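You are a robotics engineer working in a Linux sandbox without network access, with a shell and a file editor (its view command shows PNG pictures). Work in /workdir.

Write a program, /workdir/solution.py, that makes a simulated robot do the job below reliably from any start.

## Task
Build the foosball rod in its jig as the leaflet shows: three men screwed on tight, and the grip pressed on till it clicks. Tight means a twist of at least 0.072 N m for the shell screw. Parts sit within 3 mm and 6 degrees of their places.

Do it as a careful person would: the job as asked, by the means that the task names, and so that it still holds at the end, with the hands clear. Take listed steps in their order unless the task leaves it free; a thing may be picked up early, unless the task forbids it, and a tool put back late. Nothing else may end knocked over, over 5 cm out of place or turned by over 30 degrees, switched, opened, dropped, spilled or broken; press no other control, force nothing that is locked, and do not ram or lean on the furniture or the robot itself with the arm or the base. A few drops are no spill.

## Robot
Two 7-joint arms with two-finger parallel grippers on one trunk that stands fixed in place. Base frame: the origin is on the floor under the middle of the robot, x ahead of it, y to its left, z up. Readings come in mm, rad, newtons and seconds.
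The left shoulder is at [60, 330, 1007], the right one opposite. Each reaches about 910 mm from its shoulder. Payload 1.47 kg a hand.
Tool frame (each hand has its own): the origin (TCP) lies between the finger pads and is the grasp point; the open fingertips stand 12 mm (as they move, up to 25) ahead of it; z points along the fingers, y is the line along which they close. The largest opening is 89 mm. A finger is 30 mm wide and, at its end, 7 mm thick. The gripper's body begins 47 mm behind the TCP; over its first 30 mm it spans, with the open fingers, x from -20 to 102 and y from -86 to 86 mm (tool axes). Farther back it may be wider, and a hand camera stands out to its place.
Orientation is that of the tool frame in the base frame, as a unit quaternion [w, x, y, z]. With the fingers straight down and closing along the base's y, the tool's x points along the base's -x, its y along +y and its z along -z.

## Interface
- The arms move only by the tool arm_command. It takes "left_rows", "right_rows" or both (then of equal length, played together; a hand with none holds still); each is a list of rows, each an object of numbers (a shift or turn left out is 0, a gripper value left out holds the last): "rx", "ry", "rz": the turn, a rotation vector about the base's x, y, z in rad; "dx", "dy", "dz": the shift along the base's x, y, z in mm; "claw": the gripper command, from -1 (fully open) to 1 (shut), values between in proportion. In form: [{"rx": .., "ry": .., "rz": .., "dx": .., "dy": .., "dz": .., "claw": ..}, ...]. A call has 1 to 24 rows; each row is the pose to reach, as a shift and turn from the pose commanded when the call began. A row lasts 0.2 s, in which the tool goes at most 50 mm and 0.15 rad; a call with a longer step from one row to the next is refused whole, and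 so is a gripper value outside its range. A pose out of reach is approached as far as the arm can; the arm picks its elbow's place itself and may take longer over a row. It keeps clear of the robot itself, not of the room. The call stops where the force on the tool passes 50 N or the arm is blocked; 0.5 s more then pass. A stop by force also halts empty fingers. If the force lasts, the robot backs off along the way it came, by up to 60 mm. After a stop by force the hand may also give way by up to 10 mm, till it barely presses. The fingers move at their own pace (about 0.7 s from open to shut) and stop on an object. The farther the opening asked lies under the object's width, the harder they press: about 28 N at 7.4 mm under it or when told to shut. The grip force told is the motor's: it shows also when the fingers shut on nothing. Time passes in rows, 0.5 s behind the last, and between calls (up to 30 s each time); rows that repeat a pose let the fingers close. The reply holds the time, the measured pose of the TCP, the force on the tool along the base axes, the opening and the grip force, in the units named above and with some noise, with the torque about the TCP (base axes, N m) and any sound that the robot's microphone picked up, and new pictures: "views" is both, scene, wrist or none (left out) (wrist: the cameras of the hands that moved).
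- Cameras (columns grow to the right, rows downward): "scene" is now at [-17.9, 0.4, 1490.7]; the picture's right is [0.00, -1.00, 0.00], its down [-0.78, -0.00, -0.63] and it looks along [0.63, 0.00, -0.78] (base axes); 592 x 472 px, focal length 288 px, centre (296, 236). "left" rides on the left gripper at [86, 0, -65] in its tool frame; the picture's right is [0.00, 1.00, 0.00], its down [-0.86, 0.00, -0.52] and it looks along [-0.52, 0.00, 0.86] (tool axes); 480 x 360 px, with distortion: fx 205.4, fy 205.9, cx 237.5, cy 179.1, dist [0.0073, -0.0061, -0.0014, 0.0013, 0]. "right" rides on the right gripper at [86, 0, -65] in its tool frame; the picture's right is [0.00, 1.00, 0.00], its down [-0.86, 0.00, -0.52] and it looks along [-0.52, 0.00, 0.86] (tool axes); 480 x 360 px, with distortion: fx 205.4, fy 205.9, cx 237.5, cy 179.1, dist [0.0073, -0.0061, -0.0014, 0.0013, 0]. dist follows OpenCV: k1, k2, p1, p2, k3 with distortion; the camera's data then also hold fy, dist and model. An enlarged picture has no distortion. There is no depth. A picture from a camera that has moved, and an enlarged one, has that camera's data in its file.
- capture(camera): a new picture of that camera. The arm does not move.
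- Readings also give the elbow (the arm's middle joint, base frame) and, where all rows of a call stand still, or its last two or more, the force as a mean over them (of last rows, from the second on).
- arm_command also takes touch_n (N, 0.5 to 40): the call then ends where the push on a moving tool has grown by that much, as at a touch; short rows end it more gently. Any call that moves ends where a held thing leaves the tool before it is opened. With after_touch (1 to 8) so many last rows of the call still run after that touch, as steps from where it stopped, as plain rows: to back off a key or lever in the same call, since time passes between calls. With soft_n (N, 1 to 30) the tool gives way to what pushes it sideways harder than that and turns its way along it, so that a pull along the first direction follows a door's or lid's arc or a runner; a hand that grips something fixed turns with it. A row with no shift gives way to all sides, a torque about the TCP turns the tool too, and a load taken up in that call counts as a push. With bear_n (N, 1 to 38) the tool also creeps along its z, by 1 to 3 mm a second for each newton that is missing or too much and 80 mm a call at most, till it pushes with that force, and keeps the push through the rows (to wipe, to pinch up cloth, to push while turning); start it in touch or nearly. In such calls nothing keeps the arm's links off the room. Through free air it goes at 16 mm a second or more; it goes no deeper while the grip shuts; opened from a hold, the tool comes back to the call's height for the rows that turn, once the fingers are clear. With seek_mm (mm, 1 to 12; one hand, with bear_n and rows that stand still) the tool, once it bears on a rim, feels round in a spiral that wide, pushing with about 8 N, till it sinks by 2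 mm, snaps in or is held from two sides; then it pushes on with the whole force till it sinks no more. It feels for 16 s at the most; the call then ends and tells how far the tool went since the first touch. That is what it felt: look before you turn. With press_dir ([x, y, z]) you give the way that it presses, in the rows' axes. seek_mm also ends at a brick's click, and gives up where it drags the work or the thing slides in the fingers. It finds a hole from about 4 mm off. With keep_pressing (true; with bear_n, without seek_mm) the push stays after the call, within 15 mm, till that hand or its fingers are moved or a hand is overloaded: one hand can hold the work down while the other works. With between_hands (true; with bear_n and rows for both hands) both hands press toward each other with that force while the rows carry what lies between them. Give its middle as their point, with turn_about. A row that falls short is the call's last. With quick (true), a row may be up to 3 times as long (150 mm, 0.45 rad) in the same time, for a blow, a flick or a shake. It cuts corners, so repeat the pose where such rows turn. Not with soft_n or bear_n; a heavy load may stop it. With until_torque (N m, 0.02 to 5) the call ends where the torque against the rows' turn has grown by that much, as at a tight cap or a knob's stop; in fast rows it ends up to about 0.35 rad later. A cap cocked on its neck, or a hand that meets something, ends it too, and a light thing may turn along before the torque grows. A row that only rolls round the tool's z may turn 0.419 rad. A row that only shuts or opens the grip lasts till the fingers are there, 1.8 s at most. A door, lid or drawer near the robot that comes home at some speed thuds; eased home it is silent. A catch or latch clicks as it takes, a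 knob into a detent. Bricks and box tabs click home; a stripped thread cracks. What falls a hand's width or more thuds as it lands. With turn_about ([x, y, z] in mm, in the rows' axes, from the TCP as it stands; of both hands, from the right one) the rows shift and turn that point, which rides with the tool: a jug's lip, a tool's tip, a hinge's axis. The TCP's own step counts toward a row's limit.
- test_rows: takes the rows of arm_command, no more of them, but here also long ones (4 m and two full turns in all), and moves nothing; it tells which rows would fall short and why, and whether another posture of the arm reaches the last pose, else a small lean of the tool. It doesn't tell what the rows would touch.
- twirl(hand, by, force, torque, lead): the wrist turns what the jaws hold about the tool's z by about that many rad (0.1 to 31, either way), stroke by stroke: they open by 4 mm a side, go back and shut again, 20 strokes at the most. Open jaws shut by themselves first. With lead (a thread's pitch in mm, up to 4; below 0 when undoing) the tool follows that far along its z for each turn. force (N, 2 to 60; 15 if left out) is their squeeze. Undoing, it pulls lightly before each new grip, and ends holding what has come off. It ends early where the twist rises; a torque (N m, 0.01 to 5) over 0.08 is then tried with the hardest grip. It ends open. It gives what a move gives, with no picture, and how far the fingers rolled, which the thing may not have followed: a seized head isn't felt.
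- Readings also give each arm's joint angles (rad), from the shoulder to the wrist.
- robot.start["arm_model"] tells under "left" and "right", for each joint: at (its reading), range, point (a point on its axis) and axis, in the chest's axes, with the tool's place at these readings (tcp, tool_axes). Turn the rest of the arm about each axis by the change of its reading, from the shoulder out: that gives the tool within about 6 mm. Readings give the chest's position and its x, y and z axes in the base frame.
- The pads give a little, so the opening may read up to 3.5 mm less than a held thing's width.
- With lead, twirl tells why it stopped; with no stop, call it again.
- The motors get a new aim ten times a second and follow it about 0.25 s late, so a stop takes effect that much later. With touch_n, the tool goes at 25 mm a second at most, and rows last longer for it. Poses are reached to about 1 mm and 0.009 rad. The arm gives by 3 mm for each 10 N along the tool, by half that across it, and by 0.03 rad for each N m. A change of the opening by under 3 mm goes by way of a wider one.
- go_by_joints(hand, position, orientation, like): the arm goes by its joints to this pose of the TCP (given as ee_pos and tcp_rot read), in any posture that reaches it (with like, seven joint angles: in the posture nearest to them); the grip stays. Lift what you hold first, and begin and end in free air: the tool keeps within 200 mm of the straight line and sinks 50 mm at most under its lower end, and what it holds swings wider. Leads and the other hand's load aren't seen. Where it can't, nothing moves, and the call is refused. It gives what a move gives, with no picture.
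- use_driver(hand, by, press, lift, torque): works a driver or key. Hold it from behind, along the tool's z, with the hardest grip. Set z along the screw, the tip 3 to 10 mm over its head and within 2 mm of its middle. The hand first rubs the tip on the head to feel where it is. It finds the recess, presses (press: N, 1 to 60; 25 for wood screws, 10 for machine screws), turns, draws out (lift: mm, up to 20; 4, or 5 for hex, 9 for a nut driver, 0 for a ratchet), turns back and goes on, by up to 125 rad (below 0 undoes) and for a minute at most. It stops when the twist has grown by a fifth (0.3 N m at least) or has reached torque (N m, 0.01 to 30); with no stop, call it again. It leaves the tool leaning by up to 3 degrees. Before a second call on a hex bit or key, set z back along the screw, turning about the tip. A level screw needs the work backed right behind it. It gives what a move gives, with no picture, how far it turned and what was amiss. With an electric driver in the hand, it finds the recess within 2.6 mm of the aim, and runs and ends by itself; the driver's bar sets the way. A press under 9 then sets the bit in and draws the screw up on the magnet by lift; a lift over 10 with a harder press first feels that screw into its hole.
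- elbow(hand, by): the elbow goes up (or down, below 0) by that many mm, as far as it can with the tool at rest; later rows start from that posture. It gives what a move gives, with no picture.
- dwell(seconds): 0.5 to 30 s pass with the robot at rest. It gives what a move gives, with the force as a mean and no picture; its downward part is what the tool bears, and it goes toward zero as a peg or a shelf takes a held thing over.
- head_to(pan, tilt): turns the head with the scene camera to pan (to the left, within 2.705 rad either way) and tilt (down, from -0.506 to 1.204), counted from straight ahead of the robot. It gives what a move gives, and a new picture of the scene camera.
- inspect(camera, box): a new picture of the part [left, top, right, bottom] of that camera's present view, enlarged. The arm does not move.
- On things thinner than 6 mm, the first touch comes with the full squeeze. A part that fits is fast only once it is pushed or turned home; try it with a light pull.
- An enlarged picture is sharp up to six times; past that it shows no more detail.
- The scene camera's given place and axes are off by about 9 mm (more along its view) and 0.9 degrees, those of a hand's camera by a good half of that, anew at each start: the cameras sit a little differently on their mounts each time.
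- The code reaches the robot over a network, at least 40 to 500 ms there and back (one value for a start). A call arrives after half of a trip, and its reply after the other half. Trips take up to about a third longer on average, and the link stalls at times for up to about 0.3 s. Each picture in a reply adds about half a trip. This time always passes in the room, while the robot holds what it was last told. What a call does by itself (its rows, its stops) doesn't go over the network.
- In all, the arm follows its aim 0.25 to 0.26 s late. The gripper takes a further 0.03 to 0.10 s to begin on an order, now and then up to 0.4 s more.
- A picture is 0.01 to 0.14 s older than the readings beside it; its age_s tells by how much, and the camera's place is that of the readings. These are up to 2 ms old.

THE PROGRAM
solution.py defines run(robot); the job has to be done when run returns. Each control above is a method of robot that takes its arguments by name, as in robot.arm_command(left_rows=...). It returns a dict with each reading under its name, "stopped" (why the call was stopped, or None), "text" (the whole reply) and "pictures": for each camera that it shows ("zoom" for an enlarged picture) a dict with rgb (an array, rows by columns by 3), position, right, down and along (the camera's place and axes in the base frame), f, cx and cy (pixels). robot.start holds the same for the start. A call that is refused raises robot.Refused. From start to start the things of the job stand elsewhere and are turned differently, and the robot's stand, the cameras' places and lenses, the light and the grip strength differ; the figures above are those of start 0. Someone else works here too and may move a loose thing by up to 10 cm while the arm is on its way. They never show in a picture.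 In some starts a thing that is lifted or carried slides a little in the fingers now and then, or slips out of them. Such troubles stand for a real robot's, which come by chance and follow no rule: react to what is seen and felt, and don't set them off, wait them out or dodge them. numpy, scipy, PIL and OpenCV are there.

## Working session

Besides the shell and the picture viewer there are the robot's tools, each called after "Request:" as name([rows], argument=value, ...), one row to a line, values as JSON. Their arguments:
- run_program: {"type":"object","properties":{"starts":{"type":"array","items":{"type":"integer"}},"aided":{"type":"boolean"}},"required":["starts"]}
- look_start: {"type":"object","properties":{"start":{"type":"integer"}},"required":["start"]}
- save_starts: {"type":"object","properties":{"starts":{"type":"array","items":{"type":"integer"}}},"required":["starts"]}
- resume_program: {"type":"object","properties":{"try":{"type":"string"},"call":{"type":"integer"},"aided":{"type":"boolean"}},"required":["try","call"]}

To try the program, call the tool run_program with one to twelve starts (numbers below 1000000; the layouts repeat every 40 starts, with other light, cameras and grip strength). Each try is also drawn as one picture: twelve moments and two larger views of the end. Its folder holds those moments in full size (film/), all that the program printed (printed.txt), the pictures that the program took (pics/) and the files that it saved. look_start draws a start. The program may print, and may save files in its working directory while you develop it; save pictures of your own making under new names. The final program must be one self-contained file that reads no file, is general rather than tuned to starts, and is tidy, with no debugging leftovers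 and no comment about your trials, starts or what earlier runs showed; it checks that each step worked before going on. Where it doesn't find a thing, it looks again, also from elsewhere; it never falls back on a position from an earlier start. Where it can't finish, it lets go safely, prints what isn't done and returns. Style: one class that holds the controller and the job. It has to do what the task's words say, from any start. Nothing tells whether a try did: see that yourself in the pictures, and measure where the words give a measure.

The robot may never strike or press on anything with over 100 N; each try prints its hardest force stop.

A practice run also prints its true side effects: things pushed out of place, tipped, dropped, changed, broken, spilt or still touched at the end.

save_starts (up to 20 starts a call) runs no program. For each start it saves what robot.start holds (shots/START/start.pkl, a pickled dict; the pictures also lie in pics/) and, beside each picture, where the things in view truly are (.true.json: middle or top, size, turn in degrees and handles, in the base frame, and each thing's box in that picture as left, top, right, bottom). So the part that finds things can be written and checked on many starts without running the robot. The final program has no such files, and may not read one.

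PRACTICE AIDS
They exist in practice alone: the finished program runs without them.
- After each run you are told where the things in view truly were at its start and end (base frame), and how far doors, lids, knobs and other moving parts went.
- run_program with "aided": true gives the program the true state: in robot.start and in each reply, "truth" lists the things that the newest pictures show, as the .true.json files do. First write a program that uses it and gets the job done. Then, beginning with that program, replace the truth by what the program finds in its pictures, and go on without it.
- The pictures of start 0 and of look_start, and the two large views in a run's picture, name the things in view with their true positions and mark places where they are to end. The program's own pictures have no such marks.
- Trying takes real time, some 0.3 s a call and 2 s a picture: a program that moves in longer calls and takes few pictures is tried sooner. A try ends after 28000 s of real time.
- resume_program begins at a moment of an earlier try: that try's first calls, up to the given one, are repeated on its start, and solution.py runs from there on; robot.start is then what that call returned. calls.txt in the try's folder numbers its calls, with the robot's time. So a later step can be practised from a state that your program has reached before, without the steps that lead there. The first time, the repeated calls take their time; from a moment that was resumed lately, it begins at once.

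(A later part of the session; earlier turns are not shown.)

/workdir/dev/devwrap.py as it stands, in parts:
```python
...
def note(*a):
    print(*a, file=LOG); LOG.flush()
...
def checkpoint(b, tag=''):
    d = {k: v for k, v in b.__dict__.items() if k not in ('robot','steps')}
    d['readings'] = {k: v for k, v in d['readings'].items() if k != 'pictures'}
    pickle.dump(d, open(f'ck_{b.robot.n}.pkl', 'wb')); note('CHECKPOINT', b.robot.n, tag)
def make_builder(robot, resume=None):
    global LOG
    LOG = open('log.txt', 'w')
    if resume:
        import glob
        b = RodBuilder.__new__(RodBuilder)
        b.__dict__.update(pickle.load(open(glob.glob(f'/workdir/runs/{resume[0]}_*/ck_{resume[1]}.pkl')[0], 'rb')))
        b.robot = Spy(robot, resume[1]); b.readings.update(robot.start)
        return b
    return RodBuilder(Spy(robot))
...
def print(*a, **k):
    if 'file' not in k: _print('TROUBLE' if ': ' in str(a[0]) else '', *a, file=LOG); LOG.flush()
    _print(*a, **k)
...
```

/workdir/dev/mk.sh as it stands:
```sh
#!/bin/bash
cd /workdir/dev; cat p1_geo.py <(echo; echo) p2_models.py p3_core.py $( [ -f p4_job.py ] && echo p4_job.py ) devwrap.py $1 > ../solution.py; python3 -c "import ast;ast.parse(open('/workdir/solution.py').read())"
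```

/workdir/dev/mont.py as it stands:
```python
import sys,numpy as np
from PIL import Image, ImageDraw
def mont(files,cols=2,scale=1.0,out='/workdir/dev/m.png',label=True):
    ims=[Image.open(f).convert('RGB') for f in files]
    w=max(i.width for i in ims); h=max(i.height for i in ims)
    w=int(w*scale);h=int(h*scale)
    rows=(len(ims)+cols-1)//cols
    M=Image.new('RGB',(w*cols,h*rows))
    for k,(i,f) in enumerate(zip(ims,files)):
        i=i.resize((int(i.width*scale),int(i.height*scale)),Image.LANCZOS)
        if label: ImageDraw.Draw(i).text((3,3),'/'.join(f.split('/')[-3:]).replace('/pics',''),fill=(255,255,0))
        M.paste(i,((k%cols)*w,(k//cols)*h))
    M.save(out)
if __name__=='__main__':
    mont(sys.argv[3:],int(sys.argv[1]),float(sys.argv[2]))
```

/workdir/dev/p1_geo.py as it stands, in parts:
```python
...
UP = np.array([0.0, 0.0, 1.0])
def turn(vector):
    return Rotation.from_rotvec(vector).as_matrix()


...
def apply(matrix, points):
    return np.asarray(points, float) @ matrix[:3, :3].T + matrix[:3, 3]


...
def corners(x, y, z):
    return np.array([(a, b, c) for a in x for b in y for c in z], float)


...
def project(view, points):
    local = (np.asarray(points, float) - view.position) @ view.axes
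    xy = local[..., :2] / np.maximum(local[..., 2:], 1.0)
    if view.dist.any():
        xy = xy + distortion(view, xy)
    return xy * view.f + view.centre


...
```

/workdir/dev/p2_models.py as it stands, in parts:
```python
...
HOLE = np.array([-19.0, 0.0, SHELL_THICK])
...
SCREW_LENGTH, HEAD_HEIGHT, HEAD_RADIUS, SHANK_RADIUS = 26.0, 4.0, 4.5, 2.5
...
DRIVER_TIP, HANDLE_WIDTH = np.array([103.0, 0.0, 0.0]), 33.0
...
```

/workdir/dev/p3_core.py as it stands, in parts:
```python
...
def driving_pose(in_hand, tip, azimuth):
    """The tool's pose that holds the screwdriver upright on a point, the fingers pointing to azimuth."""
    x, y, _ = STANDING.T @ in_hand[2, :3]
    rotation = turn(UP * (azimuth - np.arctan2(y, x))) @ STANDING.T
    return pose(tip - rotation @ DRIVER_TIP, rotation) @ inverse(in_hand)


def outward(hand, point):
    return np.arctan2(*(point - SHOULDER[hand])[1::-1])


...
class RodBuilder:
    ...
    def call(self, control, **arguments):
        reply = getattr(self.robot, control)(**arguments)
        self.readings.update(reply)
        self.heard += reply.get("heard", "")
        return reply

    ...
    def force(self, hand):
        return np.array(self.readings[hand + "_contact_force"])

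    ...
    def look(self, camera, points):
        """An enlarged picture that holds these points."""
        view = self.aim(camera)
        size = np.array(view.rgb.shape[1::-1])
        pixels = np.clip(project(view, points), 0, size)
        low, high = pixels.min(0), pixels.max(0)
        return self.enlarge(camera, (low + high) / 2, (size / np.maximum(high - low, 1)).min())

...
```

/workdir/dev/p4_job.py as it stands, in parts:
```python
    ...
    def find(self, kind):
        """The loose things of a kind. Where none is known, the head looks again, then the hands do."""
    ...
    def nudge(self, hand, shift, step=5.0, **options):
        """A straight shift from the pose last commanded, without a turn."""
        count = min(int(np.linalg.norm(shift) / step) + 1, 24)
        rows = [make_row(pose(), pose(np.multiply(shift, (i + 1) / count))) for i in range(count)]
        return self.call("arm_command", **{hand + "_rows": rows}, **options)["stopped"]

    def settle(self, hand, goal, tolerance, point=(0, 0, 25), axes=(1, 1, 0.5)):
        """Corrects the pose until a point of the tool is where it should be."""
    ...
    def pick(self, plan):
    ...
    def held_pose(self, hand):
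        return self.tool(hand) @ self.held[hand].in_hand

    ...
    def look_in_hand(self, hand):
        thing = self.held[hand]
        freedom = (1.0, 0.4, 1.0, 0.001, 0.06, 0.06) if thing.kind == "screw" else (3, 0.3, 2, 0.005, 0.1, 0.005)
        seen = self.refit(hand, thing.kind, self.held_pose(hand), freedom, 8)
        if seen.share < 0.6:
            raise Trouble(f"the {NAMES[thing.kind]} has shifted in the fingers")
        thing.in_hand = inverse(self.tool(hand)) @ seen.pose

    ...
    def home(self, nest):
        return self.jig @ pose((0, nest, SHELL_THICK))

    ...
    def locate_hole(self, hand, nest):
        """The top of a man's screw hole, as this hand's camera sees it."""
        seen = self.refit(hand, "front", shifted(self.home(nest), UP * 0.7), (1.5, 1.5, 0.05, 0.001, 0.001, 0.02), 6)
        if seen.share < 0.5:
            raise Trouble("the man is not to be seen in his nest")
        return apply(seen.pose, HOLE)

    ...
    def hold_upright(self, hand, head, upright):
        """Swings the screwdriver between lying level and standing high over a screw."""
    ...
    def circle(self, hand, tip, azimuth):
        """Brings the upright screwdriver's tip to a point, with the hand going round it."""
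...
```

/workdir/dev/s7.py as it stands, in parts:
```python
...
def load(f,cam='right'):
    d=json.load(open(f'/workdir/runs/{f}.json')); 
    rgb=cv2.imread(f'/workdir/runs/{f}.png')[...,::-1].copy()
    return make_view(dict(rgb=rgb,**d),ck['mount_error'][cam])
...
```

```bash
            yield f"the {name} front shell", partial(self.seat_shell, "front", nest)
        for name, nest in (middle, left, right):
            yield f"inserting the {name} screw", partial(self.insert_screw, nest)
            yield f"running down the {name} screw", partial(self.run_down, nest)
            yield f"tightening the {name} screw", partial(self.tighten, nest)
        yield "the grip", self.press_grip

    def run(self):
        steps = list(self.steps())
        while steps and self.attempt(*steps[0]):
            steps.pop(0)
        try:
            self.free_hands()
            self.park(*HANDS)
        except (Trouble, self.robot.Refused) as trouble:
            print(f"clearing the hands: {trouble}")
        print("Not done: " + "; ".join(name for name, _ in steps) if steps else "The rod is built.")
EOF
python3 - <<'EOF'
import os; os.chdir('/workdir/dev')
s=open('p1_geo.py').read()
s=s.replace("from itertools import product\n","from functools import partial\nfrom itertools import islice, product\n")
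open('p1_geo.py','w').write(s)
s=open('p3_core.py').read()
s=s.replace('''class Trouble(Exception):''','''def cheapest(plans):
    return min(filter(None, plans), key=lambda plan: plan.cost, default=None)


class Trouble(Exception):''')
s=s.replace('''raise Trouble(f"the {thing.kind} slipped''','''raise Trouble(f"the {NAMES[thing.kind]} slipped''')
open('p3_core.py','w').write(s)
s=open('p2_models.py').read()
s=s.replace('''

def half_man(side):''','''NAMES = {"back": "back shell", "front": "front shell", "rod": "rod", "screw": "screw", "grip": "grip",
         "driver": "screwdriver"}
ATTEMPTS = 5


def half_man(side):''')
open('p2_models.py','w').write(s)
s=open('devwrap.py').read()
s=s[:s.index("def debug_fit")]+'''def debug_fit(view, kind, guess, place, share, b):
    im = view.rgb.copy(); pts, n = outline(view, MODELS[kind], place)
    for p in project(view, apply(place, pts)): cv2.circle(im, tuple(np.round(p*16).astype(int)), 10, (0,255,0), -1, cv2.LINE_AA, 4)
    cv2.imwrite(f'fit_{b.robot.n:04d}.jpg', im[..., ::-1])
    pickle.dump((view, kind, guess, place, b.jig), open(f'fit_{b.robot.n:04d}.pkl', 'wb'))
    d = inverse(guess) @ place
    note(f'FIT {kind} {share:.2f} moved', d[:3,3], np.round(turn_vector(d[:3,:3])*1000).astype(int), 'in jig', np.round(b.in_jig(place[:3,3]),1))
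def spy_on(name, after=None, before=None):
    f = getattr(RodBuilder, name)
    def g(b, *a, **k):
        if before: before(b, *a, **k)
        o = f(b, *a, **k)
        if after: after(b, o, *a, **k)
        return o
    setattr(RodBuilder, name, g)
spy_on('refit', lambda b, o, hand, kind, guess, *a, **k: debug_fit(o.view, kind, guess, o.pose, o.share, b))
spy_on('slide_in', lambda b, o, hand, *a, **k: note('SLID short', round(o, 2), b.in_jig(b.held_pose(hand)[:3,3])))
spy_on('feel_height', lambda b, o, *a, **k: note('HEIGHT', round(o, 2)))
spy_on('twist_felt', lambda b, o, hand: note('TWIST', round(o, 3), 'tip', b.in_jig(apply(b.held_pose(hand), DRIVER_TIP)), 'az', round(np.arctan2(b.tool(hand)[1,2], b.tool(hand)[0,2]), 2)))
spy_on('survey', lambda b, o: note('SURVEY', [(t.kind, *np.round(b.in_jig(middle_of(t))[:2]).astype(int).tolist(), round(float(t.share), 2)) for t in b.things if not t.done and hasattr(t, 'share')], len(b.clutter)))
spy_on('calibrate', lambda b, o, hand: note('CAL', b.jig[:3,3], round(yaw_of(b.jig), 4), b.mount_error[hand]*[1,1,1,1000,1000,1000]))
spy_on('pick', before=lambda b, p: note('PICK', p.thing.kind, p.hand, round(p.cost, 1), 'at', np.round(b.in_jig(middle_of(p.thing))), 'to', np.round(b.in_jig(p.goal[:3,3]))))
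spy_on('attempt', before=lambda b, name, step: (checkpoint(b, f'== {name} (real {time.time()-T0:.0f} s)')))
T0 = time.time()
_print = print
def print(*a, **k):
    if 'file' not in k: _print('TROUBLE' if ': ' in str(a[0]) else '', *a, file=LOG); LOG.flush()
    _print(*a, **k)
def run_from(robot, resume=None, first=None, last=None):
    b = make_builder(robot, resume)
    if first or last:
        steps = list(b.steps()); names = [n for n, _ in steps]
        steps = steps[names.index(first) if first else 0:names.index(last)+1 if last else None]
        b.steps = lambda: steps
    try:
        b.run()
    except Exception:
        print(traceback.format_exc())
    return b
'''
s=s.replace("if k != 'robot'}","if k not in ('robot','steps')}")
open('devwrap.py','w').write(s)
open('xfull.py','w').write("def run(robot):\n    run_from(robot)\n")
EOF
./mk.sh xfull.py; cd ..; python3 -c "import solution"; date
```

```text
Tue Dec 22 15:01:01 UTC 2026
```

Request:
run_program(starts=[2,4])

```text
start 2: the program ran to its end; ended at 1274 s after 825 calls; force stops 0; side effects: none; picture: runs/028_start2/film.png
truly, at the start (base frame, mm): foosball man back shell middle [520.0, 176.0, 749.0], turned -88.0 degrees; foosball man front shell middle [498.0, -425.0, 746.0], turned 111.0 degrees; foosball man back shell middle [525.0, 234.0, 749.0], turned -90.0 degrees; foosball man front shell middle [517.0, -523.0, 746.0], turned 95.0 degrees; foosball man back shell middle [520.0, 333.0, 749.0], turned 165.0 degrees; foosball man front shell middle [544.0, -645.0, 746.0], turned -108.0 degrees; spare foosball rod middle [764.0, -130.0, 760.0], turned -180.0 degrees; shell screw middle [452.0, -46.0, 753.0], turned -68.0 degrees; shell screw middle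 [462.0, -14.0, 753.0], turned 54.0 degrees; shell screw middle [727.0, -141.0, 753.0], turned 114.0 degrees; rod grip middle [696.0, -493.0, 756.0], turned -6.0 degrees; cross screwdriver middle [482.0, -206.0, 755.0], turned 94.0 degrees
truly, at the end (base frame, mm): foosball man back shell middle [618.0, -136.0, 771.0], turned -74.0 degrees; foosball man front shell middle [618.0, -135.0, 781.0], turned -75.0 degrees; foosball man back shell middle [617.0, -320.0, 771.0], turned -89.0 degrees; foosball man front shell middle [564.0, 50.0, 773.0], turned -78.0 degrees; foosball man back shell middle [628.0, 60.0, 769.0], turned -91.0 degrees; foosball man front shell middle [670.0, -317.0, 782.0], turned -74.0 degrees; spare foosball rod middle [635.0, -133.0, 775.0], turned -164.0 degrees; shell screw middle [617.0, -136.0, 779.0], turned 24.0 degrees; shell screw middle [458.0, -17.0, 743.0], turned 105.0 degrees; rod grip middle [713.0, -522.0, 756.0], turned -18.0 degrees
tightening the middle screw: the screwdriver has shifted in the fingers
inserting the left screw: the screw has shifted in the fingers
inserting the left screw: the man is not to be seen in his nest
inserting the left screw: the screw is not where it was
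inserting the left screw: the screw has shifted in the fingers
inserting the left screw: the screw is not where it was
Not done: inserting the left screw; running down the left screw; tightening the left screw; inserting the right screw; running down the right screw; tightening the right screw; the grip

start 4: the program ran to its end; ended at 475 s after 367 calls; force stops 0; side effects: none; picture: runs/028_start4/film.png
truly, at the start (base frame, mm): foosball man back shell middle [455.0, 278.0, 749.0], turned 29.0 degrees; foosball man front shell middle [488.0, -303.0, 746.0], turned 95.0 degrees; foosball man back shell middle [490.0, 384.0, 749.0], turned 94.0 degrees; foosball man front shell middle [467.0, -416.0, 746.0], turned -128.0 degrees; foosball man back shell middle [483.0, 510.0, 749.0], turned -120.0 degrees; foosball man front shell middle [591.0, -598.0, 746.0], turned 38.0 degrees; spare foosball rod middle [714.0, -30.0, 760.0], turned 180.0 degrees; shell screw middle [386.0, 357.0, 753.0], turned 153.0 degrees; shell screw middle [398.0, 109.0, 753.0], turned 54.0 degrees; shell screw middle [672.0, 205.0, 753.0], turned 4.0 degrees; rod grip middle [604.0, -357.0, 756.0], turned -16.0 degrees; cross screwdriver middle [436.0, -81.0, 755.0], turned 79.0 degrees
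truly, at the end (base frame, mm): foosball man back shell middle [576.0, -30.0, 767.0], turned -90.0 degrees; foosball man front shell middle [576.0, -30.0, 777.0], turned -90.0 degrees; foosball man back shell middle [575.0, -220.0, 767.0], turned -90.0 degrees; foosball man front shell middle [575.0, -220.0, 777.0], turned -90.0 degrees; foosball man back shell middle [576.0, 160.0, 767.0], turned -90.0 degrees; foosball man front shell middle [576.0, 161.0, 777.0], turned -90.0 degrees; spare foosball rod middle [593.0, -30.0, 771.0], turned 180.0 degrees; shell screw middle [386.0, 357.0, 753.0], turned 153.0 degrees; shell screw middle [398.0, 109.0, 753.0], turned 54.0 degrees; shell screw middle [671.0, 204.0, 753.0], turned 4.0 degrees; rod grip middle [661.0, -509.0, 756.0], turned 159.0 degrees
inserting the middle screw: the screw is not where it was
inserting the middle screw: the screw is not where it was
inserting the middle screw: the screw has shifted in the fingers
inserting the middle screw: the screw has shifted in the fingers
inserting the middle screw: the screw is not where it was
Not done: inserting the middle screw; running down the middle screw; tightening the middle screw; inserting the left screw; running down the left screw; tightening the left screw; inserting the right screw; running down the right screw; tightening the right screw; the grip
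```

```bash
cd /workdir; cat > dev/lg.py <<'EOF'
import sys,re,glob
# lg.py RUN [from to [brief]]
for f in sorted(glob.glob(f'/workdir/runs/{sys.argv[1]}*/log.txt')):
  a,b=(int(sys.argv[2]),int(sys.argv[3])) if len(sys.argv)>3 else (0,1e9)
  brief=len(sys.argv)<4 or len(sys.argv)>4
  n=0; print('#####',f)
  for l in open(f):
    m=re.match(r'\s+#(\d+)',l)
    if m: n=int(m.group(1))
    if l.startswith('CHECKPOINT'): n=int(l.split()[1])
    if not a<=n<=b or 'inspect' in l: continue
    if brief and m and not re.search('STOP(?!.*touch)|reach|heard|sound|twirl|seek',l): continue
    l=re.sub(r' T\[[^\]]*\]','',l) if 'twirl' not in l and 'torque' not in l else l
    l=re.sub(r"go_by_joints \{'hand': '(\w+)'.*?\}",r'joints',l)
    l=re.sub(r"'turn_about': \[[^\]]*\]",'',l); l=re.sub(r"'press_dir': \[[^\]]*\]",'',l)
    l=l.replace(', ',',').replace('stopped in ','').replace("; the rest was not run",'').replace("; the commanded pose now lies on the row's line,as far along as the tool got",'')
    l=re.sub(r'\s+',' ',l).replace('[ ','[')
    print((l.strip() if m else f'[{n}] '+l.strip())[:400 if 'twirl' in l or 'seek' in l or 'SURVEY' in l else 210])
EOF
python3 dev/lg.py 028_start2 0 640 b
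```

```text
##### /workdir/runs/028_start2/log.txt
[0] CHECKPOINT 0 == finding the jig (real 0 s)
[26] CAL [642.96 -130.13 757.11] -0.0005 [10.32 0.59 5.07 2.21 6.7 12.82]
[49] CAL [643.05 -129.64 758.18] 0.0009 [8.07 -2.71 -6.48 1.73 7.67 -11.62]
[54] SURVEY [('driver',-160,-113,0.96),('back',-113,363,1.0),('back',-124,457,1.0),('grip',53,-363,1.0),('back',-118,306,0.99),('front',-150,-296,0.96),('front',-95,-516,0.96),('front',-131,-393,0.94),('screw',-181,116,0.83),('screw',86,-12,0.72),('screw',-191,84,0.72)] 7529
[54] CHECKPOINT 54 == the left back shell (real 101 s)
[54] PICK back left 0.3 at [-124. 457. -10.] to [0. 190. 12.]
[57] FIT back 1.00 moved [-0.77 0.09 -0.24] [0 -2 2] in jig [-127.1 445.6 -5.8]
[68] FIT back 1.00 moved [-0.26 -0.11 0.16] [0 -3 5] in jig [-0.9 124.6 44. ]
[74] SLID short -0.09 [-0.1 189.25 12.31]
[77] FIT back 0.97 moved [-0.4 -0.67 -0.46] [-1 -11 -1] in jig [-0.4 189.3 11.9]
[77] CHECKPOINT 77 == the middle back shell (real 143 s)
[77] PICK back right 0.5 at [-118. 306. -10.] to [0. 0. 12.]
[82] FIT back 1.00 moved [0.22 0.42 -0.23] [0 -1 0] in jig [-105.3 306.7 -5.8]
[91] FIT back 0.99 moved [-0.4 0.55 0.12] [0 -11 1] in jig [-0.7 -63.8 43.3]
[97] SLID short 0.26 [0.11 0.37 12.65]
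[100] FIT back 0.98 moved [0.34 0.41 -0.45] [-11 -9 -4] in jig [0.3 0.4 11.9]
[100] CHECKPOINT 100 == the right back shell (real 178 s)
[100] PICK back left 0.5 at [-113. 363. -10.] to [-58. 78. 12.]
[105] FIT back 1.00 moved [-0.21 0.15 -0.27] [0 -2 0] in jig [-100.8 363.4 -5.9]
[118] PICK back right 0.3 at [-58. 90. 8.] to [0. -190. 12.]
[123] FIT back 1.00 moved [-1.12 -0.35 -0.43] [0 -2 0] in jig [-58.3 79.1 12. ]
[132] FIT back 1.00 moved [0.53 0.36 0.67] [0 -8 3] in jig [0.4 -124.8 45.9]
[144] SLID short 0.21 [-0.55 -189.61 12.62]
[147] FIT back 0.98 moved [-0.64 0.59 -0.07] [-1 -16 1] in jig [-0.6 -189.4 12.3]
[147] CHECKPOINT 147 == the rod (real 263 s)
[147] PICK grip right 0.7 at [53. -363. -2.] to [70. -390. -2.]
[151] FIT grip 0.99 moved [0.48 0.23 0.35] [-1 2 2] in jig [52.1 -362.4 -2.1]
[167] FIT bumper 0.77 moved [-0.57 -0.63 -0.21] [0 0 0] in jig [121.6 -0.6 1.8]
[183] FIT bumper 0.84 moved [-0.78 0.78 -0.64] [0 0 1] in jig [-0.8 0.6 11.8]
[183] CHECKPOINT 183 == the right front shell (real 324 s)
[183] PICK front right 0.0 at [-95. -516. -13.] to [0. -190. 12.]
[189] FIT front 1.00 moved [-0.35 0.54 0.07] [0 -1 9] in jig [-82.8 -520. -17.9]
[200] FIT front 0.99 moved [-0.01 0.42 0.15] [-2 -3 1] in jig [1.9 -124. 42.2]
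#211 t275 {'bear_n': 8,'seek_mm': 3,} rx2 [615.1,-318.6,797.3] F[1.5,-0.6,-0.7] w32.0 g27.7 STOP:row 2 (right hand): it sank and bears again,or is held from two sides; the commanded pose is now the measured one the right tool went since the first touch: [-2.8,2.0,0.1]
[211] SLID short 0.89 [-1.53 -188.75 13.8 ]
[214] FIT front 0.90 moved [-0.89 0.77 0.77] [-14 -9 -6] in jig [-0.9 -189.2 13.2]
[217] HEIGHT 0.1
[217] CHECKPOINT 217 == the middle front shell (real 382 s)
[217] PICK front right 0.4 at [-150. -296. -13.] to [0. 0. 12.]
[221] FIT front 1.00 moved [-0.55 0.17 0.17] [0 -1 10] in jig [-161.3 -300.5 -17.8]
[233] FIT front 1.00 moved [1.86 0.2 -0.01] [-2 -6 1] in jig [1.9 -65.5 42.8]
[244] SLID short 0.87 [0.05 0.79 13.36]
[247] FIT front 0.94 moved [-0.05 0.84 0.63] [-15 -5 0] in jig [-0. 0.8 13. ]
[250] HEIGHT 0.09
[250] CHECKPOINT 250 == the left front shell (real 448 s)
[250] PICK front right 0.6 at [-131. -393. -13.] to [-125. -390. -18.]
[254] FIT front 1.00 moved [-0.39 -0.23 -0.2 ] [0 0 12] in jig [-143.5 -393.8 -18.2]
[268] PICK front right 0.4 at [-125. -403. -13.] to [0. 190. 12.]
[272] FIT front 1.00 moved [0.27 -0.17 0.01] [0 -1 1] in jig [-124.8 -389.7 -18. ]
[282] FIT front 0.99 moved [-0.45 0.54 0.15] [-1 2 2] in jig [1.1 125.5 43.2]
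[295] SLID short 0.71 [0.24 189.53 13.2 ]
[298] FIT front 0.94 moved [0.21 -0.27 0.79] [1 -14 1] in jig [0.2 189.7 13.2]
[301] HEIGHT 0.02
[301] CHECKPOINT 301 == inserting the middle screw (real 545 s)
[301] PICK screw right 0.1 at [-191. 84. -1.] to [-19. 0. 17.]
[305] FIT screw 0.83 moved [-0.03 0.29 -0.2 ] [0 0 0] in jig [-190.5 84.3 -18. ]
[318] FIT screw 0.67 moved [-1.2 0.31 -0.52] [0 103 55] in jig [-19.2 0.5 32.1]
[319] FIT front 0.87 moved [0.01 1.04 0. ] [0 0 0] in jig [0. 1. 13.1]
[321] SLID short -1.75 [-18.71 2.39 11.77]
[323] CHECKPOINT 323 == running down the middle screw (real 583 s)
[325] FIT front 0.85 moved [-0.62 0.83 -0.01] [0 0 0] in jig [-0.6 0.8 13.1]
[328] HEIGHT 0.47
#341 t504 twirl {'hand': 'right','by': 30,'lead': 0.6} rx0 [623.8,-129.8,812.7] F[0.3,0.7,-0.4] T[0.01,0.0,0.01] w16.0 g0.1 fingers rolled: 18.85 | strokes: 7
[347] HEIGHT 5.85
#359 t567 twirl {'hand': 'right','by': 12,'lead': 0.01} rx0 [623.3,-130.6,809.5] F[-0.7,0.7,-0.4] T[0.0,0.0,0.0] w15.7 g0.0 fingers rolled: 12.008 | strokes: 5
[364] HEIGHT 4.18
[364] CHECKPOINT 364 == tightening the middle screw (real 800 s)
[364] PICK driver right 1.1 at [-160. -113. -2.] to [-162. -75. -5.]
[368] FIT driver 0.88 moved [-2.34 -1.12 -0.64] [0 -2 9] in jig [-160.7 -77.2 -5.5]
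[379] FIT driver 0.91 moved [-0.54 0.61 -1.6 ] [0 5 0] in jig [-17.7 1.4 145.9]
[380] FIT front 0.80 moved [0.17 -0.03 0. ] [0 0 10] in jig [0.2 -0. 13.1]
[391] TWIST 0.008 tip [-15.21 -0.02 29.05] az 0.54
[396] TWIST 0.016 tip [-16.52 -1.48 28.66] az -0.36
[401] TWIST 0.016 tip [-16.97 -1.99 28.75] az -0.76
[404] FIT driver 0.89 moved [-0.33 -0.02 -0.32] [0 -2 3] in jig [-19.4 1.5 146.9]
[405] FIT front 0.76 moved [0.93 0.84 0. ] [0 0 6] in jig [0.9 0.8 13.1]
[419] TWIST -0.013 tip [-12.98 1.05 28.81] az 0.54
[424] TWIST -0.003 tip [-14.12 -2.22 28.65] az -0.37
[429] TWIST 0.011 tip [-15.83 -1.58 28.4 ] az -0.75
[432] FIT driver 0.73 moved [-1.74 0.49 0.03] [0 12 5] in jig [-17.6 -0. 148.2]
[433] FIT front 0.84 moved [0.79 0.83 0. ] [0 0 11] in jig [0.8 0.8 13.1]
[445] TWIST 0.004 tip [-15.55 -0.42 29.87] az 0.54
[450] TWIST -0.001 tip [-16.16 -2.07 30.04] az -0.36
[455] TWIST 0.012 tip [-17.25 -2.55 29.75] az -0.76
[458] FIT driver 0.83 moved [0.17 0.04 -0.28] [0 -2 1] in jig [-18.4 0.4 145.7]
[459] FIT front 0.89 moved [0.91 0.61 0. ] [0 0 12] in jig [0.9 0.6 13.1]
[467] TWIST -0.002 tip [-15.93 0.11 29.13] az 0.54
[472] TWIST 0.008 tip [-16.57 -1.94 28.93] az -0.36
[477] TWIST 0.013 tip [-17.44 -1.71 28.8 ] az -0.76
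[480] FIT driver 0.90 moved [0.16 -0.2 -0.5 ] [0 -10 1] in jig [-19.2 -0.3 145.4]
[481] FIT front 0.89 moved [0.88 0.8 0. ] [0 0 12] in jig [0.9 0.8 13.1]
[492] TWIST -0.004 tip [-13.37 0.88 28.32] az 0.54
[497] TWIST 0.019 tip [-14.52 -2.1 28.03] az -0.37
[502] TWIST 0.021 tip [-16.29 -0.89 27.97] az -0.76
[505] FIT driver 0.61 moved [-5.87 0.91 1. ] [0 45 -10] in jig [-16.8 0.1 152.7]
[506] FIT front 0.90 moved [0.92 0.44 0. ] [0 0 13] in jig [0.9 0.4 13.1]
[523] TWIST 0.016 tip [-13.74 0.32 32.4 ] az 0.54
[528] TWIST 0.013 tip [-15.81 1.46 28.08] az -0.37
[533] TWIST -0.005 tip [-14.86 0.67 28.18] az -0.76
[536] FIT driver 0.72 moved [-4.88 -0.19 1.5 ] [0 -8 -6] in jig [-17.8 -1.7 151.5]
[537] FIT front 0.67 moved [1.06 0.92 0. ] [0 0 14] in jig [1.1 0.9 13.1]
[546] TWIST 0.015 tip [-12.6 -0.67 32.43] az 0.54
[551] TWIST 0.022 tip [-14.09 -3.9 32.17] az -0.37
[556] TWIST 0.03 tip [-15.56 -3.23 32.09] az -0.76
[559] FIT driver 0.51 moved [-1.72 0.29 -2.42] [0 31 0] in jig [-18.5 2.9 149.1]
[562] TROUBLE tightening the middle screw: the screwdriver has shifted in the fingers
[572] SURVEY [('driver',-162,-107,0.89),('grip',72,-392,1.0),('screw',-181,116,0.83),('screw',86,-12,0.66)] 7529
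[572] PICK driver right 1.1 at [-162. -107. -2.] to [-165. -69. -5.]
[575] FIT driver 0.90 moved [-2.01 -1.25 -0.6 ] [0 -2 10] in jig [-163.7 -70.8 -5.4]
[588] FIT driver 0.92 moved [-0.85 0.03 -1.56] [0 8 0] in jig [-18.3 1.4 146.6]
[589] FIT front 0.69 moved [0.45 1.14 0. ] [0 0 22] in jig [0.5 1.1 13.1]
[597] TWIST -0.009 tip [-15.79 1.34 27.72] az 0.54
#598 t963 {'bear_n': 10,,'keep_pressing': True,,'until_torque': 0.1} rx23 [611.2,-127.5,950.0] F[-0.9,-0.4,0.9] T[-0.01,-0.02,0.01] w33.3 g28.6 q[0.59,0.53,0.12,2.24,0.91,-1.1,-0.36] STOP:row 17 (right hand): t
[602] TWIST 0.022 tip [-16.05 -0.51 27.86] az -0.1
#603 t970 {'bear_n': 10,,'keep_pressing': True,,'until_torque': 0.1} rx17 [611.7,-125.1,949.9] F[0.8,-0.5,1.0] T[0.0,-0.1,0.0] w33.3 g28.0 q[0.66,0.62,0.13,2.03,1.2,-1.16,-0.51] STOP:row 6 (right hand): the tor
[607] TWIST 0.024 tip [-15.6 -0.76 27.81] az -0.28
#608 t976 {'bear_n': 10,,'keep_pressing': True,,'until_torque': 0.1} rx12 [612.0,-124.7,949.7] F[-0.5,0.1,-0.1] T[0.0,0.02,-0.01] w33.3 g27.6 q[0.68,0.68,0.13,1.92,1.31,-1.2,-0.58] STOP:row 3 (right hand): the 
[612] TWIST 0.035 tip [-15.94 -1.55 27.62] az -0.36
#613 t982 {'bear_n': 10,,'keep_pressing': True,,'until_torque': 0.1} rx10 [612.2,-122.0,949.7] F[0.1,0.6,0.1] T[0.03,-0.01,0.01] w33.3 g28.1 q[0.7,0.76,0.13,1.75,1.44,-1.27,-0.67] STOP:row 4 (right hand): the t
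[617] TWIST 0.011 tip [-15.86 -1.82 27.72] az -0.47
#618 t988 {'bear_n': 10,,'keep_pressing': True,,'until_torque': 0.1} rx8 [612.9,-120.3,949.7] F[-1.1,0.2,0.7] T[0.03,0.01,0.03] w33.3 g27.7 q[0.71,0.83,0.14,1.62,1.51,-1.32,-0.74] STOP:row 3 (right hand): the t
[622] TWIST 0.022 tip [-16.14 -1.96 27.76] az -0.55
#623 t994 {'bear_n': 10,,'keep_pressing': True,,'until_torque': 0.1} rx6 [613.9,-118.9,949.6] F[-0.1,1.0,1.0] T[-0.04,0.01,0.04] w33.3 g27.6 q[0.72,0.9,0.14,1.48,1.58,-1.37,-0.82] STOP:row 3 (right hand): the t
[627] TWIST 0.021 tip [-16.06 -2.25 27.7 ] az -0.63
#628 t999 {'bear_n': 10,,'keep_pressing': True,,'until_torque': 0.1} rx4 [614.3,-118.1,949.6] F[-0.3,1.2,0.3] T[-0.02,-0.04,0.04] w33.3 g27.8 STOP:row 3 (right hand): the torque grew by the amount asked; the co
[632] TWIST 0.032 tip [-15.94 -2.41 27.76] az -0.67
#633 t1005 {'bear_n': 10,,'keep_pressing': True,,'until_torque': 0.1} rx3 [614.5,-117.3,949.5] F[0.0,-0.4,0.5] T[0.0,-0.02,0.04] w33.3 g27.7 STOP:row 3 (right hand): the torque grew by the amount asked; the com
[637] TWIST 0.014 tip [-16.34 -2.71 27.71] az -0.74
[640] FIT driver 0.90 moved [-0.85 0.32 0.44] [0 -9 0] in jig [-18.2 -0.3 146.4]
```

```bash
cd /workdir; python3 dev/lg.py 028_start2 374 402; python3 dev/lg.py 028_start2 640 830 b | grep -v bear_n
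```

```text
##### /workdir/runs/028_start2/log.txt
#374 t590 rx3 [487.7,-267.0,795.6] F[0.4,0.6,-0.6] w33.3 g27.5
#375 t591 rx1 [487.5,-266.6,817.9] F[-0.8,0.1,-1.7] w33.3 g28.2
#376 t595 rx16 [498.1,-174.7,1016.1] F[-1.2,-0.8,-1.0] w33.3 g28.1 q[0.42,-0.04,-0.08,1.95,0.0,1.24,-0.0]
#377 t598 joints rx0 [611.7,-133.6,1016.2] F[0.7,0.5,-1.5] w33.3 g27.4
#378 t602 rx14 [622.6,-142.7,964.5] F[-0.3,-0.6,-1.4] w33.3 g27.4 q[-0.09,0.99,-0.04,1.21,-1.75,-1.42,0.96]
[379] FIT driver 0.91 moved [-0.54 0.61 -1.6 ] [0 5 0] in jig [-17.7 1.4 145.9]
[380] FIT front 0.80 moved [0.17 -0.03 0. ] [0 0 10] in jig [0.2 -0. 13.1]
#381 t603 rx4 [622.2,-144.4,955.9] F[-0.4,0.4,-1.1] w33.3 g28.0
#382 t604 rx2 [622.2,-143.2,954.7] F[1.6,0.5,-1.2] w33.3 g28.3
#383 t605 rx2 [621.1,-144.3,954.5] F[0.2,0.6,-1.1] w33.3 g27.9
#384 t606 rx2 [622.2,-144.3,954.2] F[0.5,0.2,-1.3] w33.3 g28.1
#385 t607 rx2 [622.2,-144.3,954.3] F[-0.2,-0.1,-1.9] w33.3 g28.2
#386 t609 {'touch_n': 3} rx11 [621.8,-143.2,951.8] F[0.2,-0.8,0.6] w33.3 g28.0 q[-0.09,0.99,-0.04,1.24,-1.75,-1.41,0.93] STOP:row 6 (right hand): touch
#387 t614 {'bear_n': 10,,'keep_pressing': True,,'until_torque': 0.1} rx23 [613.7,-137.4,950.6] F[0.0,-1.1,8.6] T[-0.12,-0.02,-0.01] w33.3 g27.6 q[0.11,0.44,0.05,2.43,-0.42,-1.04,0.1]
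#388 t615 dwell {'seconds': 0.5}
#389 t616 dwell {'seconds': 0.5}
#390 t617 dwell {'seconds': 0.5}
#391 t618 dwell {'seconds': 0.5}
[391] TWIST 0.008 tip [-15.21 -0.02 29.05] az 0.54
#392 t624 {'bear_n': 10,,'keep_pressing': True,,'until_torque': 0.1} rx23 [611.9,-124.2,950.2] F[-0.6,-3.1,9.5] T[-0.39,-0.04,0.01] w33.3 g27.5 q[0.69,0.68,0.12,1.91,1.32,-1.19,-0.58]
#393 t625 dwell {'seconds': 0.5}
#394 t626 dwell {'seconds': 0.5}
#395 t627 dwell {'seconds': 0.5}
#396 t628 dwell {'seconds': 0.5}
[396] TWIST 0.016 tip [-16.52 -1.48 28.66] az -0.36
#397 t631 {'bear_n': 10,,'keep_pressing': True,,'until_torque': 0.1} rx10 [615.1,-119.7,950.3] F[-1.9,-2.6,9.8] T[-0.45,0.12,-0.03] w33.3 g28.3 q[0.72,1.03,0.14,1.2,1.68,-1.47,-0.94]
#398 t632 dwell {'seconds': 0.5}
#399 t633 dwell {'seconds': 0.5}
#400 t634 dwell {'seconds': 0.5}
#401 t636 dwell {'seconds': 0.5}
[401] TWIST 0.016 tip [-16.97 -1.99 28.75] az -0.76
#402 t637 rx3 [615.8,-118.1,958.1] F[0.2,-0.4,-1.4] w33.3 g28.0
##### /workdir/runs/028_start2/log.txt
[640] FIT driver 0.90 moved [-0.85 0.32 0.44] [0 -9 0] in jig [-18.2 -0.3 146.4]
[641] FIT front 0.64 moved [0.7 0.42 0. ] [0 0 3] in jig [0.7 0.4 13.1]
[650] TWIST 0.031 tip [-15.46 1.39 28.39] az 0.83
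[655] TWIST 0.003 tip [-15.27 1.8 28.35] az 0.79
[660] TWIST 0.026 tip [-14.78 1.94 28.41] az 0.75
[665] TWIST 0.023 tip [-15.04 1.76 28.3 ] az 0.73
[670] TWIST -0.005 tip [-14.16 1.5 28.38] az 0.7
[675] TWIST 0.009 tip [-14.39 1.6 28.36] az 0.66
[680] TWIST -0.005 tip [-14.03 1.55 28.37] az 0.62
[685] TWIST 0.019 tip [-13.88 1.88 28.43] az 0.6
[690] TWIST -0.005 tip [-14.06 1.87 28.34] az 0.56
[695] TWIST 0.015 tip [-13.85 1.87 28.42] az 0.53
[700] TWIST -0.012 tip [-13.43 1.83 28.4 ] az 0.49
[705] TWIST 0.014 tip [-13.35 2.16 28.26] az 0.46
[708] FIT driver 0.88 moved [0.52 -0.16 1.7 ] [0 -32 -2] in jig [-18.5 -2.2 144.9]
[709] FIT front 0.68 moved [0.59 0.64 0. ] [0 0 4] in jig [0.6 0.6 13.1]
[720] TWIST 0.002 tip [-14.94 0.39 27.79] az 0.54
[725] TWIST 0.057 tip [-15.17 0.72 27.41] az 0.48
[730] TWIST 0.318 tip [-13.35 -1.26 27.34] az -0.09
[738] CHECKPOINT 738 == inserting the left screw (real 1819 s)
[738] PICK screw right 0.3 at [86. -12. -1.] to [-19. 190. 17.]
[742] FIT screw 1.00 moved [0.03 1.13 1.02] [0 0 0] in jig [84.9 -10.8 -18. ]
[753] FIT screw 0.48 moved [-1.18 -0.32 -1.45] [0 96 24] in jig [-15.7 189. 31.1]
[753] TROUBLE inserting the left screw: the screw has shifted in the fingers
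[764] SURVEY [('driver',-162,-105,0.95),('grip',72,-392,0.99),('front',66,-202,0.71),('front',-67,181,0.6),('screw',-181,116,0.83),('screw',85,-11,0.66)] 10127
[764] PICK screw right 0.3 at [85. -11. -1.] to [-19. 190. 17.]
[767] FIT screw 0.98 moved [0.03 0.93 1.2 ] [0 0 0] in jig [83.7 -10.7 -18. ]
[777] FIT screw 0.67 moved [-0.51 0.25 0.19] [0 147 29] in jig [-20. 190.3 32.8]
[778] FIT front 0.19 moved [1.18 1.91 -0. ] [0 0 -15] in jig [1.2 191.9 13.1]
[778] TROUBLE inserting the left screw: the man is not to be seen in his nest
[789] SURVEY [('driver',-163,-105,0.7),('grip',72,-392,0.99),('front',66,-202,0.71),('screw',-181,116,0.83)] 10229
[789] PICK screw left 0.6 at [-181. 116. -1.] to [-19. 190. 17.]
[792] FIT screw 0.57 moved [-0.03 -0.14 0.2 ] [0 0 0] in jig [-181.5 115.8 -18. ]
[792] TROUBLE inserting the left screw: the screw is not where it was
[797] SURVEY [('driver',-163,-105,0.72),('grip',72,-392,0.99),('front',66,-202,0.72),('screw',-181,116,0.83),('screw',-116,432,0.46)] 10115
[797] PICK screw right 1.8 at [-181. 116. -1.] to [-19. 190. 17.]
[800] FIT screw 0.80 moved [-0.03 0.32 -0.38] [0 0 0] in jig [-180.9 116.3 -18. ]
[810] FIT screw 0.55 moved [-1.37 0.15 -0.95] [0 78 76] in jig [-16.8 188.9 33. ]
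[810] TROUBLE inserting the left screw: the screw has shifted in the fingers
[820] SURVEY [('driver',-163,-105,0.69),('grip',70,-393,1.0),('front',67,-202,0.71),('front',-66,182,0.6),('screw',-189,110,0.62),('screw',-116,432,0.45)] 10070
[820] PICK screw left 2.8 at [-116. 432. -1.] to [-19. 190. 17.]
[823] FIT screw 0.19 moved [0. 1.33 2.42] [0 0 0] in jig [-118.4 433. -18. ]
[823] TROUBLE inserting the left screw: the screw is not where it was
[825] TROUBLE Not done: inserting the left screw; running down the left screw; tightening the left screw; inserting the right screw; running down the right screw; tightening the right screw; the grip
```

```bash
cd /workdir; python3 dev/lg.py 028_start4 | grep -v "FIT back\|FIT front"; python3 dev/mont.py 4 0.75 runs/028_start2/fit_0318.jpg runs/028_start2/fit_0379.jpg runs/028_start2/fit_0380.jpg runs/028_start2/fit_0505.jpg $(ls runs/028_start4/fit_*.jpg | tail -8)
```

```text
##### /workdir/runs/028_start4/log.txt
[0] CHECKPOINT 0 == finding the jig (real 0 s)
[27] CAL [592.81 -29.93 758.89] -0.0006 [-2.43 2.27 -11.48 -7.91 -0.19 6.31]
[50] CAL [592.63 -30.06 758.48] -0.0024 [-4.49 2.8 7.08 0.12 -1.84 6.31]
[55] SURVEY [('driver',-167,-88,0.68),('back',-142,312,1.0),('back',-107,538,0.99),('back',-110,414,0.99),('grip',11,-326,0.98),('front',-122,-389,0.97),('front',-4,-564,0.97),('front',-109,-273,0.91),('screw',81,236,0.64),('screw',-208,387,0.56),('screw',-195,139,0.55)] 7529
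[55] CHECKPOINT 55 == the left back shell (real 94 s)
[55] PICK back left 0.2 at [-107. 538. -10.] to [0. 190. 12.]
#80 t104 {'bear_n': 8,'seek_mm': 3,} lx2 [591.3,159.9,788.3] F[-0.4,0.1,0.1] w32.1 g27.8 STOP:row 2 (left hand): it sank and bears again,or is held from two sides; the commanded pose is now the measured one the left tool went since the first touch: [-0.1,-0.4,0.1]
[80] SLID short -0.55 [0.19 189.91 11.86]
[83] CHECKPOINT 83 == the middle back shell (real 157 s)
[83] PICK back left 0.4 at [-142. 312. -10.] to [0. 0. 12.]
[102] SLID short -0.5 [0.29 0.03 11.89]
[105] CHECKPOINT 105 == the right back shell (real 201 s)
[105] PICK back left 0.3 at [-110. 414. -10.] to [-58. 112. 12.]
[121] PICK back right 0.2 at [-58. 100. 8.] to [0. -190. 12.]
[140] SLID short -0.54 [-0.04 -189.81 11.86]
[143] CHECKPOINT 143 == the rod (real 272 s)
[143] PICK grip right 0.8 at [11. -326. -2.] to [70. -480. -2.]
[147] FIT grip 0.67 moved [-0.84 0.17 0.13] [1 1 -1] in jig [11.3 -325.6 -2.4]
[166] FIT bumper 0.73 moved [-0.53 0.42 -0.53] [0 1 0] in jig [120.6 -0.5 1.5]
[181] FIT bumper 0.81 moved [-0.5 -0.33 -0.91] [0 0 -1] in jig [0.3 0.9 11.5]
[181] CHECKPOINT 181 == the right front shell (real 335 s)
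[181] PICK front right 0.1 at [-122. -389. -13.] to [0. -190. 12.]
[203] SLID short 0.75 [-0.09 -190.04 13.19]
[209] HEIGHT -0.37
[209] CHECKPOINT 209 == the middle front shell (real 379 s)
[209] PICK front right 0.6 at [-109. -273. -13.] to [-110. -300. -18.]
[225] PICK front right 0.3 at [-110. -313. -13.] to [0. 0. 12.]
[248] SLID short 0.95 [0.1 0.39 13.33]
[254] HEIGHT -0.18
[254] CHECKPOINT 254 == the left front shell (real 470 s)
[254] PICK front right 1.0 at [-4. -564. -13.] to [-65. -510. -18.]
[271] PICK front right 0.8 at [-65. -523. -13.] to [0. 190. 12.]
[288] SLID short 0.39 [0.11 191. 12.75]
[294] HEIGHT -0.11
[294] CHECKPOINT 294 == inserting the middle screw (real 546 s)
[294] PICK screw right 0.0 at [-195. 139. -1.] to [-19. 0. 17.]
[298] FIT screw 0.53 moved [-0. 0.44 -0.13] [0 0 0] in jig [-195.2 138.9 -18. ]
[298] TROUBLE inserting the middle screw: the screw is not where it was
[303] SURVEY [('driver',-167,-88,0.65),('grip',69,-479,0.92),('screw',80,235,0.62),('screw',-195,138,0.57),('screw',-208,387,0.54)] 7529
[303] PICK screw left 0.0 at [-208. 387. -1.] to [-19. 0. 17.]
[306] FIT screw 0.59 moved [-0.01 0.19 0.16] [0 0 0] in jig [-208. 387.1 -18. ]
[306] TROUBLE inserting the middle screw: the screw is not where it was
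[311] SURVEY [('driver',-167,-88,0.69),('grip',69,-479,0.91),('screw',81,235,0.59),('screw',-195,139,0.55),('screw',-208,387,0.52)] 7529
[311] PICK screw left 0.1 at [81. 235. -1.] to [-19. 0. 17.]
[314] FIT screw 0.80 moved [0.02 -0.28 1.69] [0 0 0] in jig [78.8 235. -18. ]
[325] FIT screw 0.42 moved [-0.79 0.19 0.06] [0 168 60] in jig [-19.2 -0.1 31.8]
[325] TROUBLE inserting the middle screw: the screw has shifted in the fingers
[336] SURVEY [('driver',-167,-88,0.7),('grip',69,-479,0.91),('screw',-195,139,0.57),('screw',-208,387,0.53),('screw',79,235,0.53)] 7529
[336] PICK screw left 0.0 at [79. 235. -1.] to [-19. 0. 17.]
[339] FIT screw 0.97 moved [0.02 -0.27 1.69] [0 0 0] in jig [77.4 235. -18. ]
[351] FIT screw 0.40 moved [-0.4 -0.36 -0.07] [0 168 12] in jig [-18.8 -0.7 31.6]
[351] TROUBLE inserting the middle screw: the screw has shifted in the fingers
[362] SURVEY [('driver',-167,-88,0.69),('grip',69,-479,0.91),('screw',-208,387,0.57),('screw',-195,138,0.54)] 7529
[362] PICK screw left 1.0 at [-195. 138. -1.] to [-19. 0. 17.]
[365] FIT screw 0.59 moved [-0.02 0.23 -0.18] [0 0 0] in jig [-194.8 138.3 -18. ]
[365] TROUBLE inserting the middle screw: the screw is not where it was
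[367] TROUBLE Not done: inserting the middle screw; running down the middle screw; tightening the middle screw; inserting the left screw; running down the left screw; tightening the left screw; inserting the ri
```

View /workdir/dev/m.png

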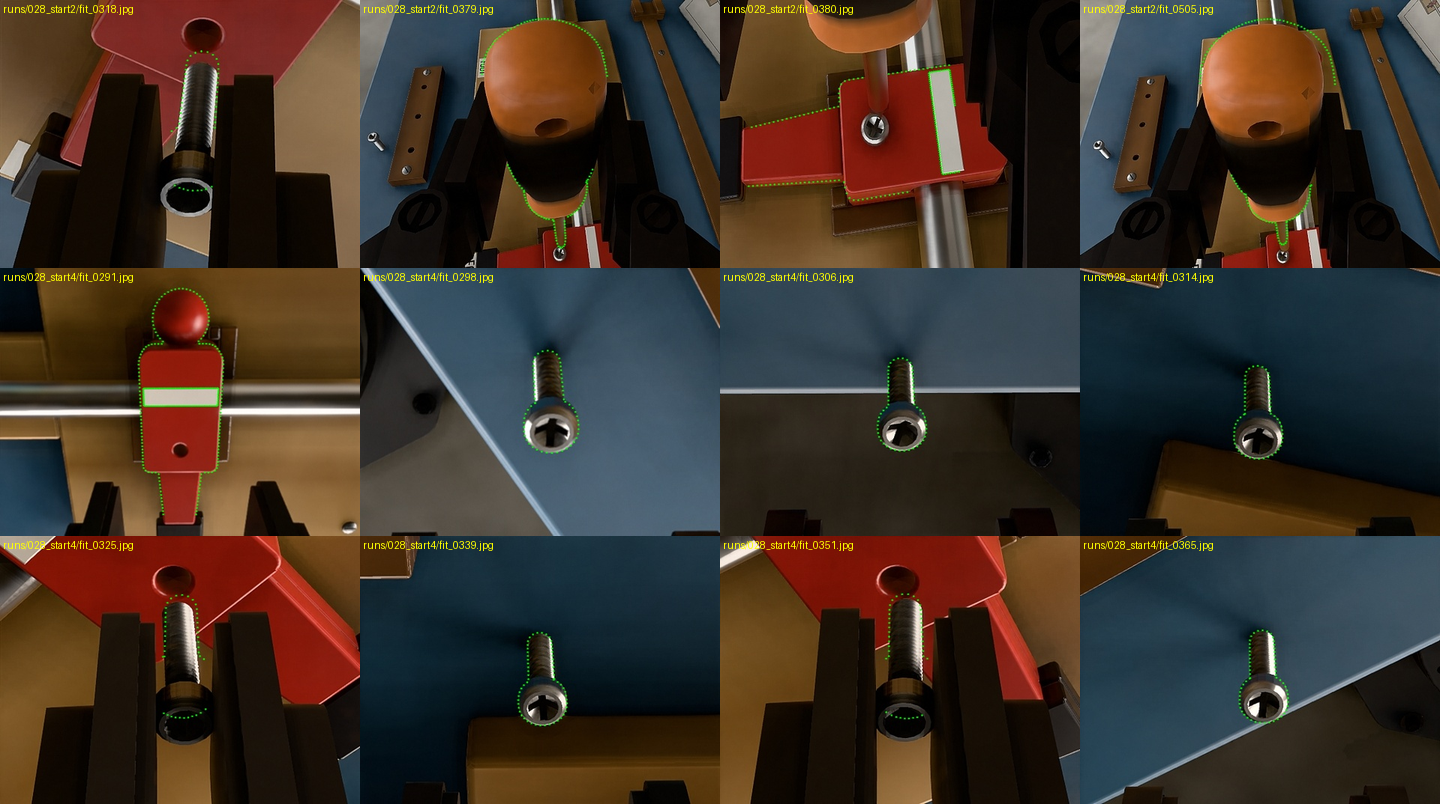

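```bash
cd /workdir; cat > dev/x10.py <<'EOF'
def run(robot):
    b = make_builder(robot, ('028', 364))
    import glob
    b.__dict__.update(pickle.load(open('/workdir/runs/028_start2/ck_364.pkl','rb'))); b.readings.update(robot.start)
    try:
        hand='right'; nest=0
        driver, head = b.find("driver")[0], apply(b.home(nest), HOLE) + UP * HEAD_HEIGHT
        plan=b.plan(driver, [(0, driver.pose)], True, [hand]); span=1.1; heading=outward(hand,head)
        b.pick(plan); b.hold_upright(hand, head, True)
        b.circle(hand, head + UP * 14, heading + span)
        b.look_in_hand(hand)
        head = b.locate_hole(hand, nest) + UP * HEAD_HEIGHT
        def shot(tag):
            v=b.look(hand,head+corners(*[(-12,12)]*3)); im=cv2.resize(v.rgb[90:270,140:340],None,fx=2,fy=2,interpolation=cv2.INTER_CUBIC)
            tip=apply(b.held_pose(hand),DRIVER_TIP)
            for p,c in ((tip,(0,255,0)),(head,(0,255,255))):
                q=(project(v,p)-(140,90)+.5)*2-.5; cv2.circle(im,tuple(np.round(q).astype(int)),2,c,-1)
            cv2.putText(im,tag,(5,20),0,0.6,(255,255,0)); cv2.imwrite(f'shot_{b.robot.n}.png',im[...,::-1])
            t=b.tool(hand); az=np.arctan2(t[1,2],t[0,2]); d=turn(-UP*az)@(tip-head)
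            tr=[(x['centre'],x['yaw'],x['tilt']) for x in b.readings.get('truth',[]) if 'driver' in x['name'] or 'shell screw' in x['name'] and abs(x['centre'][0]-624)<5]
            note('SHOT',tag,'tip-head (fwd,left,up)',d,'az %.2f pitch %.3f'%(az,t[2,2]),'F',turn(-UP*az)@b.force(hand),'T',turn(-UP*az)@b.readings[hand+'_ft_torque'],tr)
        b.circle(hand, head + UP * 4, heading + span)
        b.settle(hand, driving_pose(driver.in_hand, head + UP * 3, heading + span), 0.4, apply(driver.in_hand, DRIVER_TIP))
        shot('above'); checkpoint(b,'above')
        b.nudge(hand, -UP * 10, step=1, touch_n=3); shot('touch')
        b.call('arm_command',right_rows=[dict(dz=0)]*5,bear_n=10,press_dir=[0,0,-1],keep_pressing=True); shot('press')
        for i in range(9):
            tool=b.tool(hand)
            b.call('arm_command',right_rows=[dict(rz=-0.025*(k+1)) for k in range(8)],bear_n=10,press_dir=[0,0,-1],keep_pressing=True,turn_about=(apply(b.held_pose(hand), DRIVER_TIP) - tool[:3, 3]).tolist())
            shot(f'turn{i}')
            if b.readings[hand+'_ft_torque'][2]>0.12: break
    except Exception:
        print(traceback.format_exc())
EOF
sed -i "s#glob.glob(f'/workdir/runs/{resume\[0\]}_\*/ck#glob.glob(f'/workdir/runs/{resume[0]}*/ck#" dev/devwrap.py; sed -i "s/('028', 364)/('028_start2', 364)/" dev/x10.py; dev/mk.sh x10.py
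```

```text
(no output)
```

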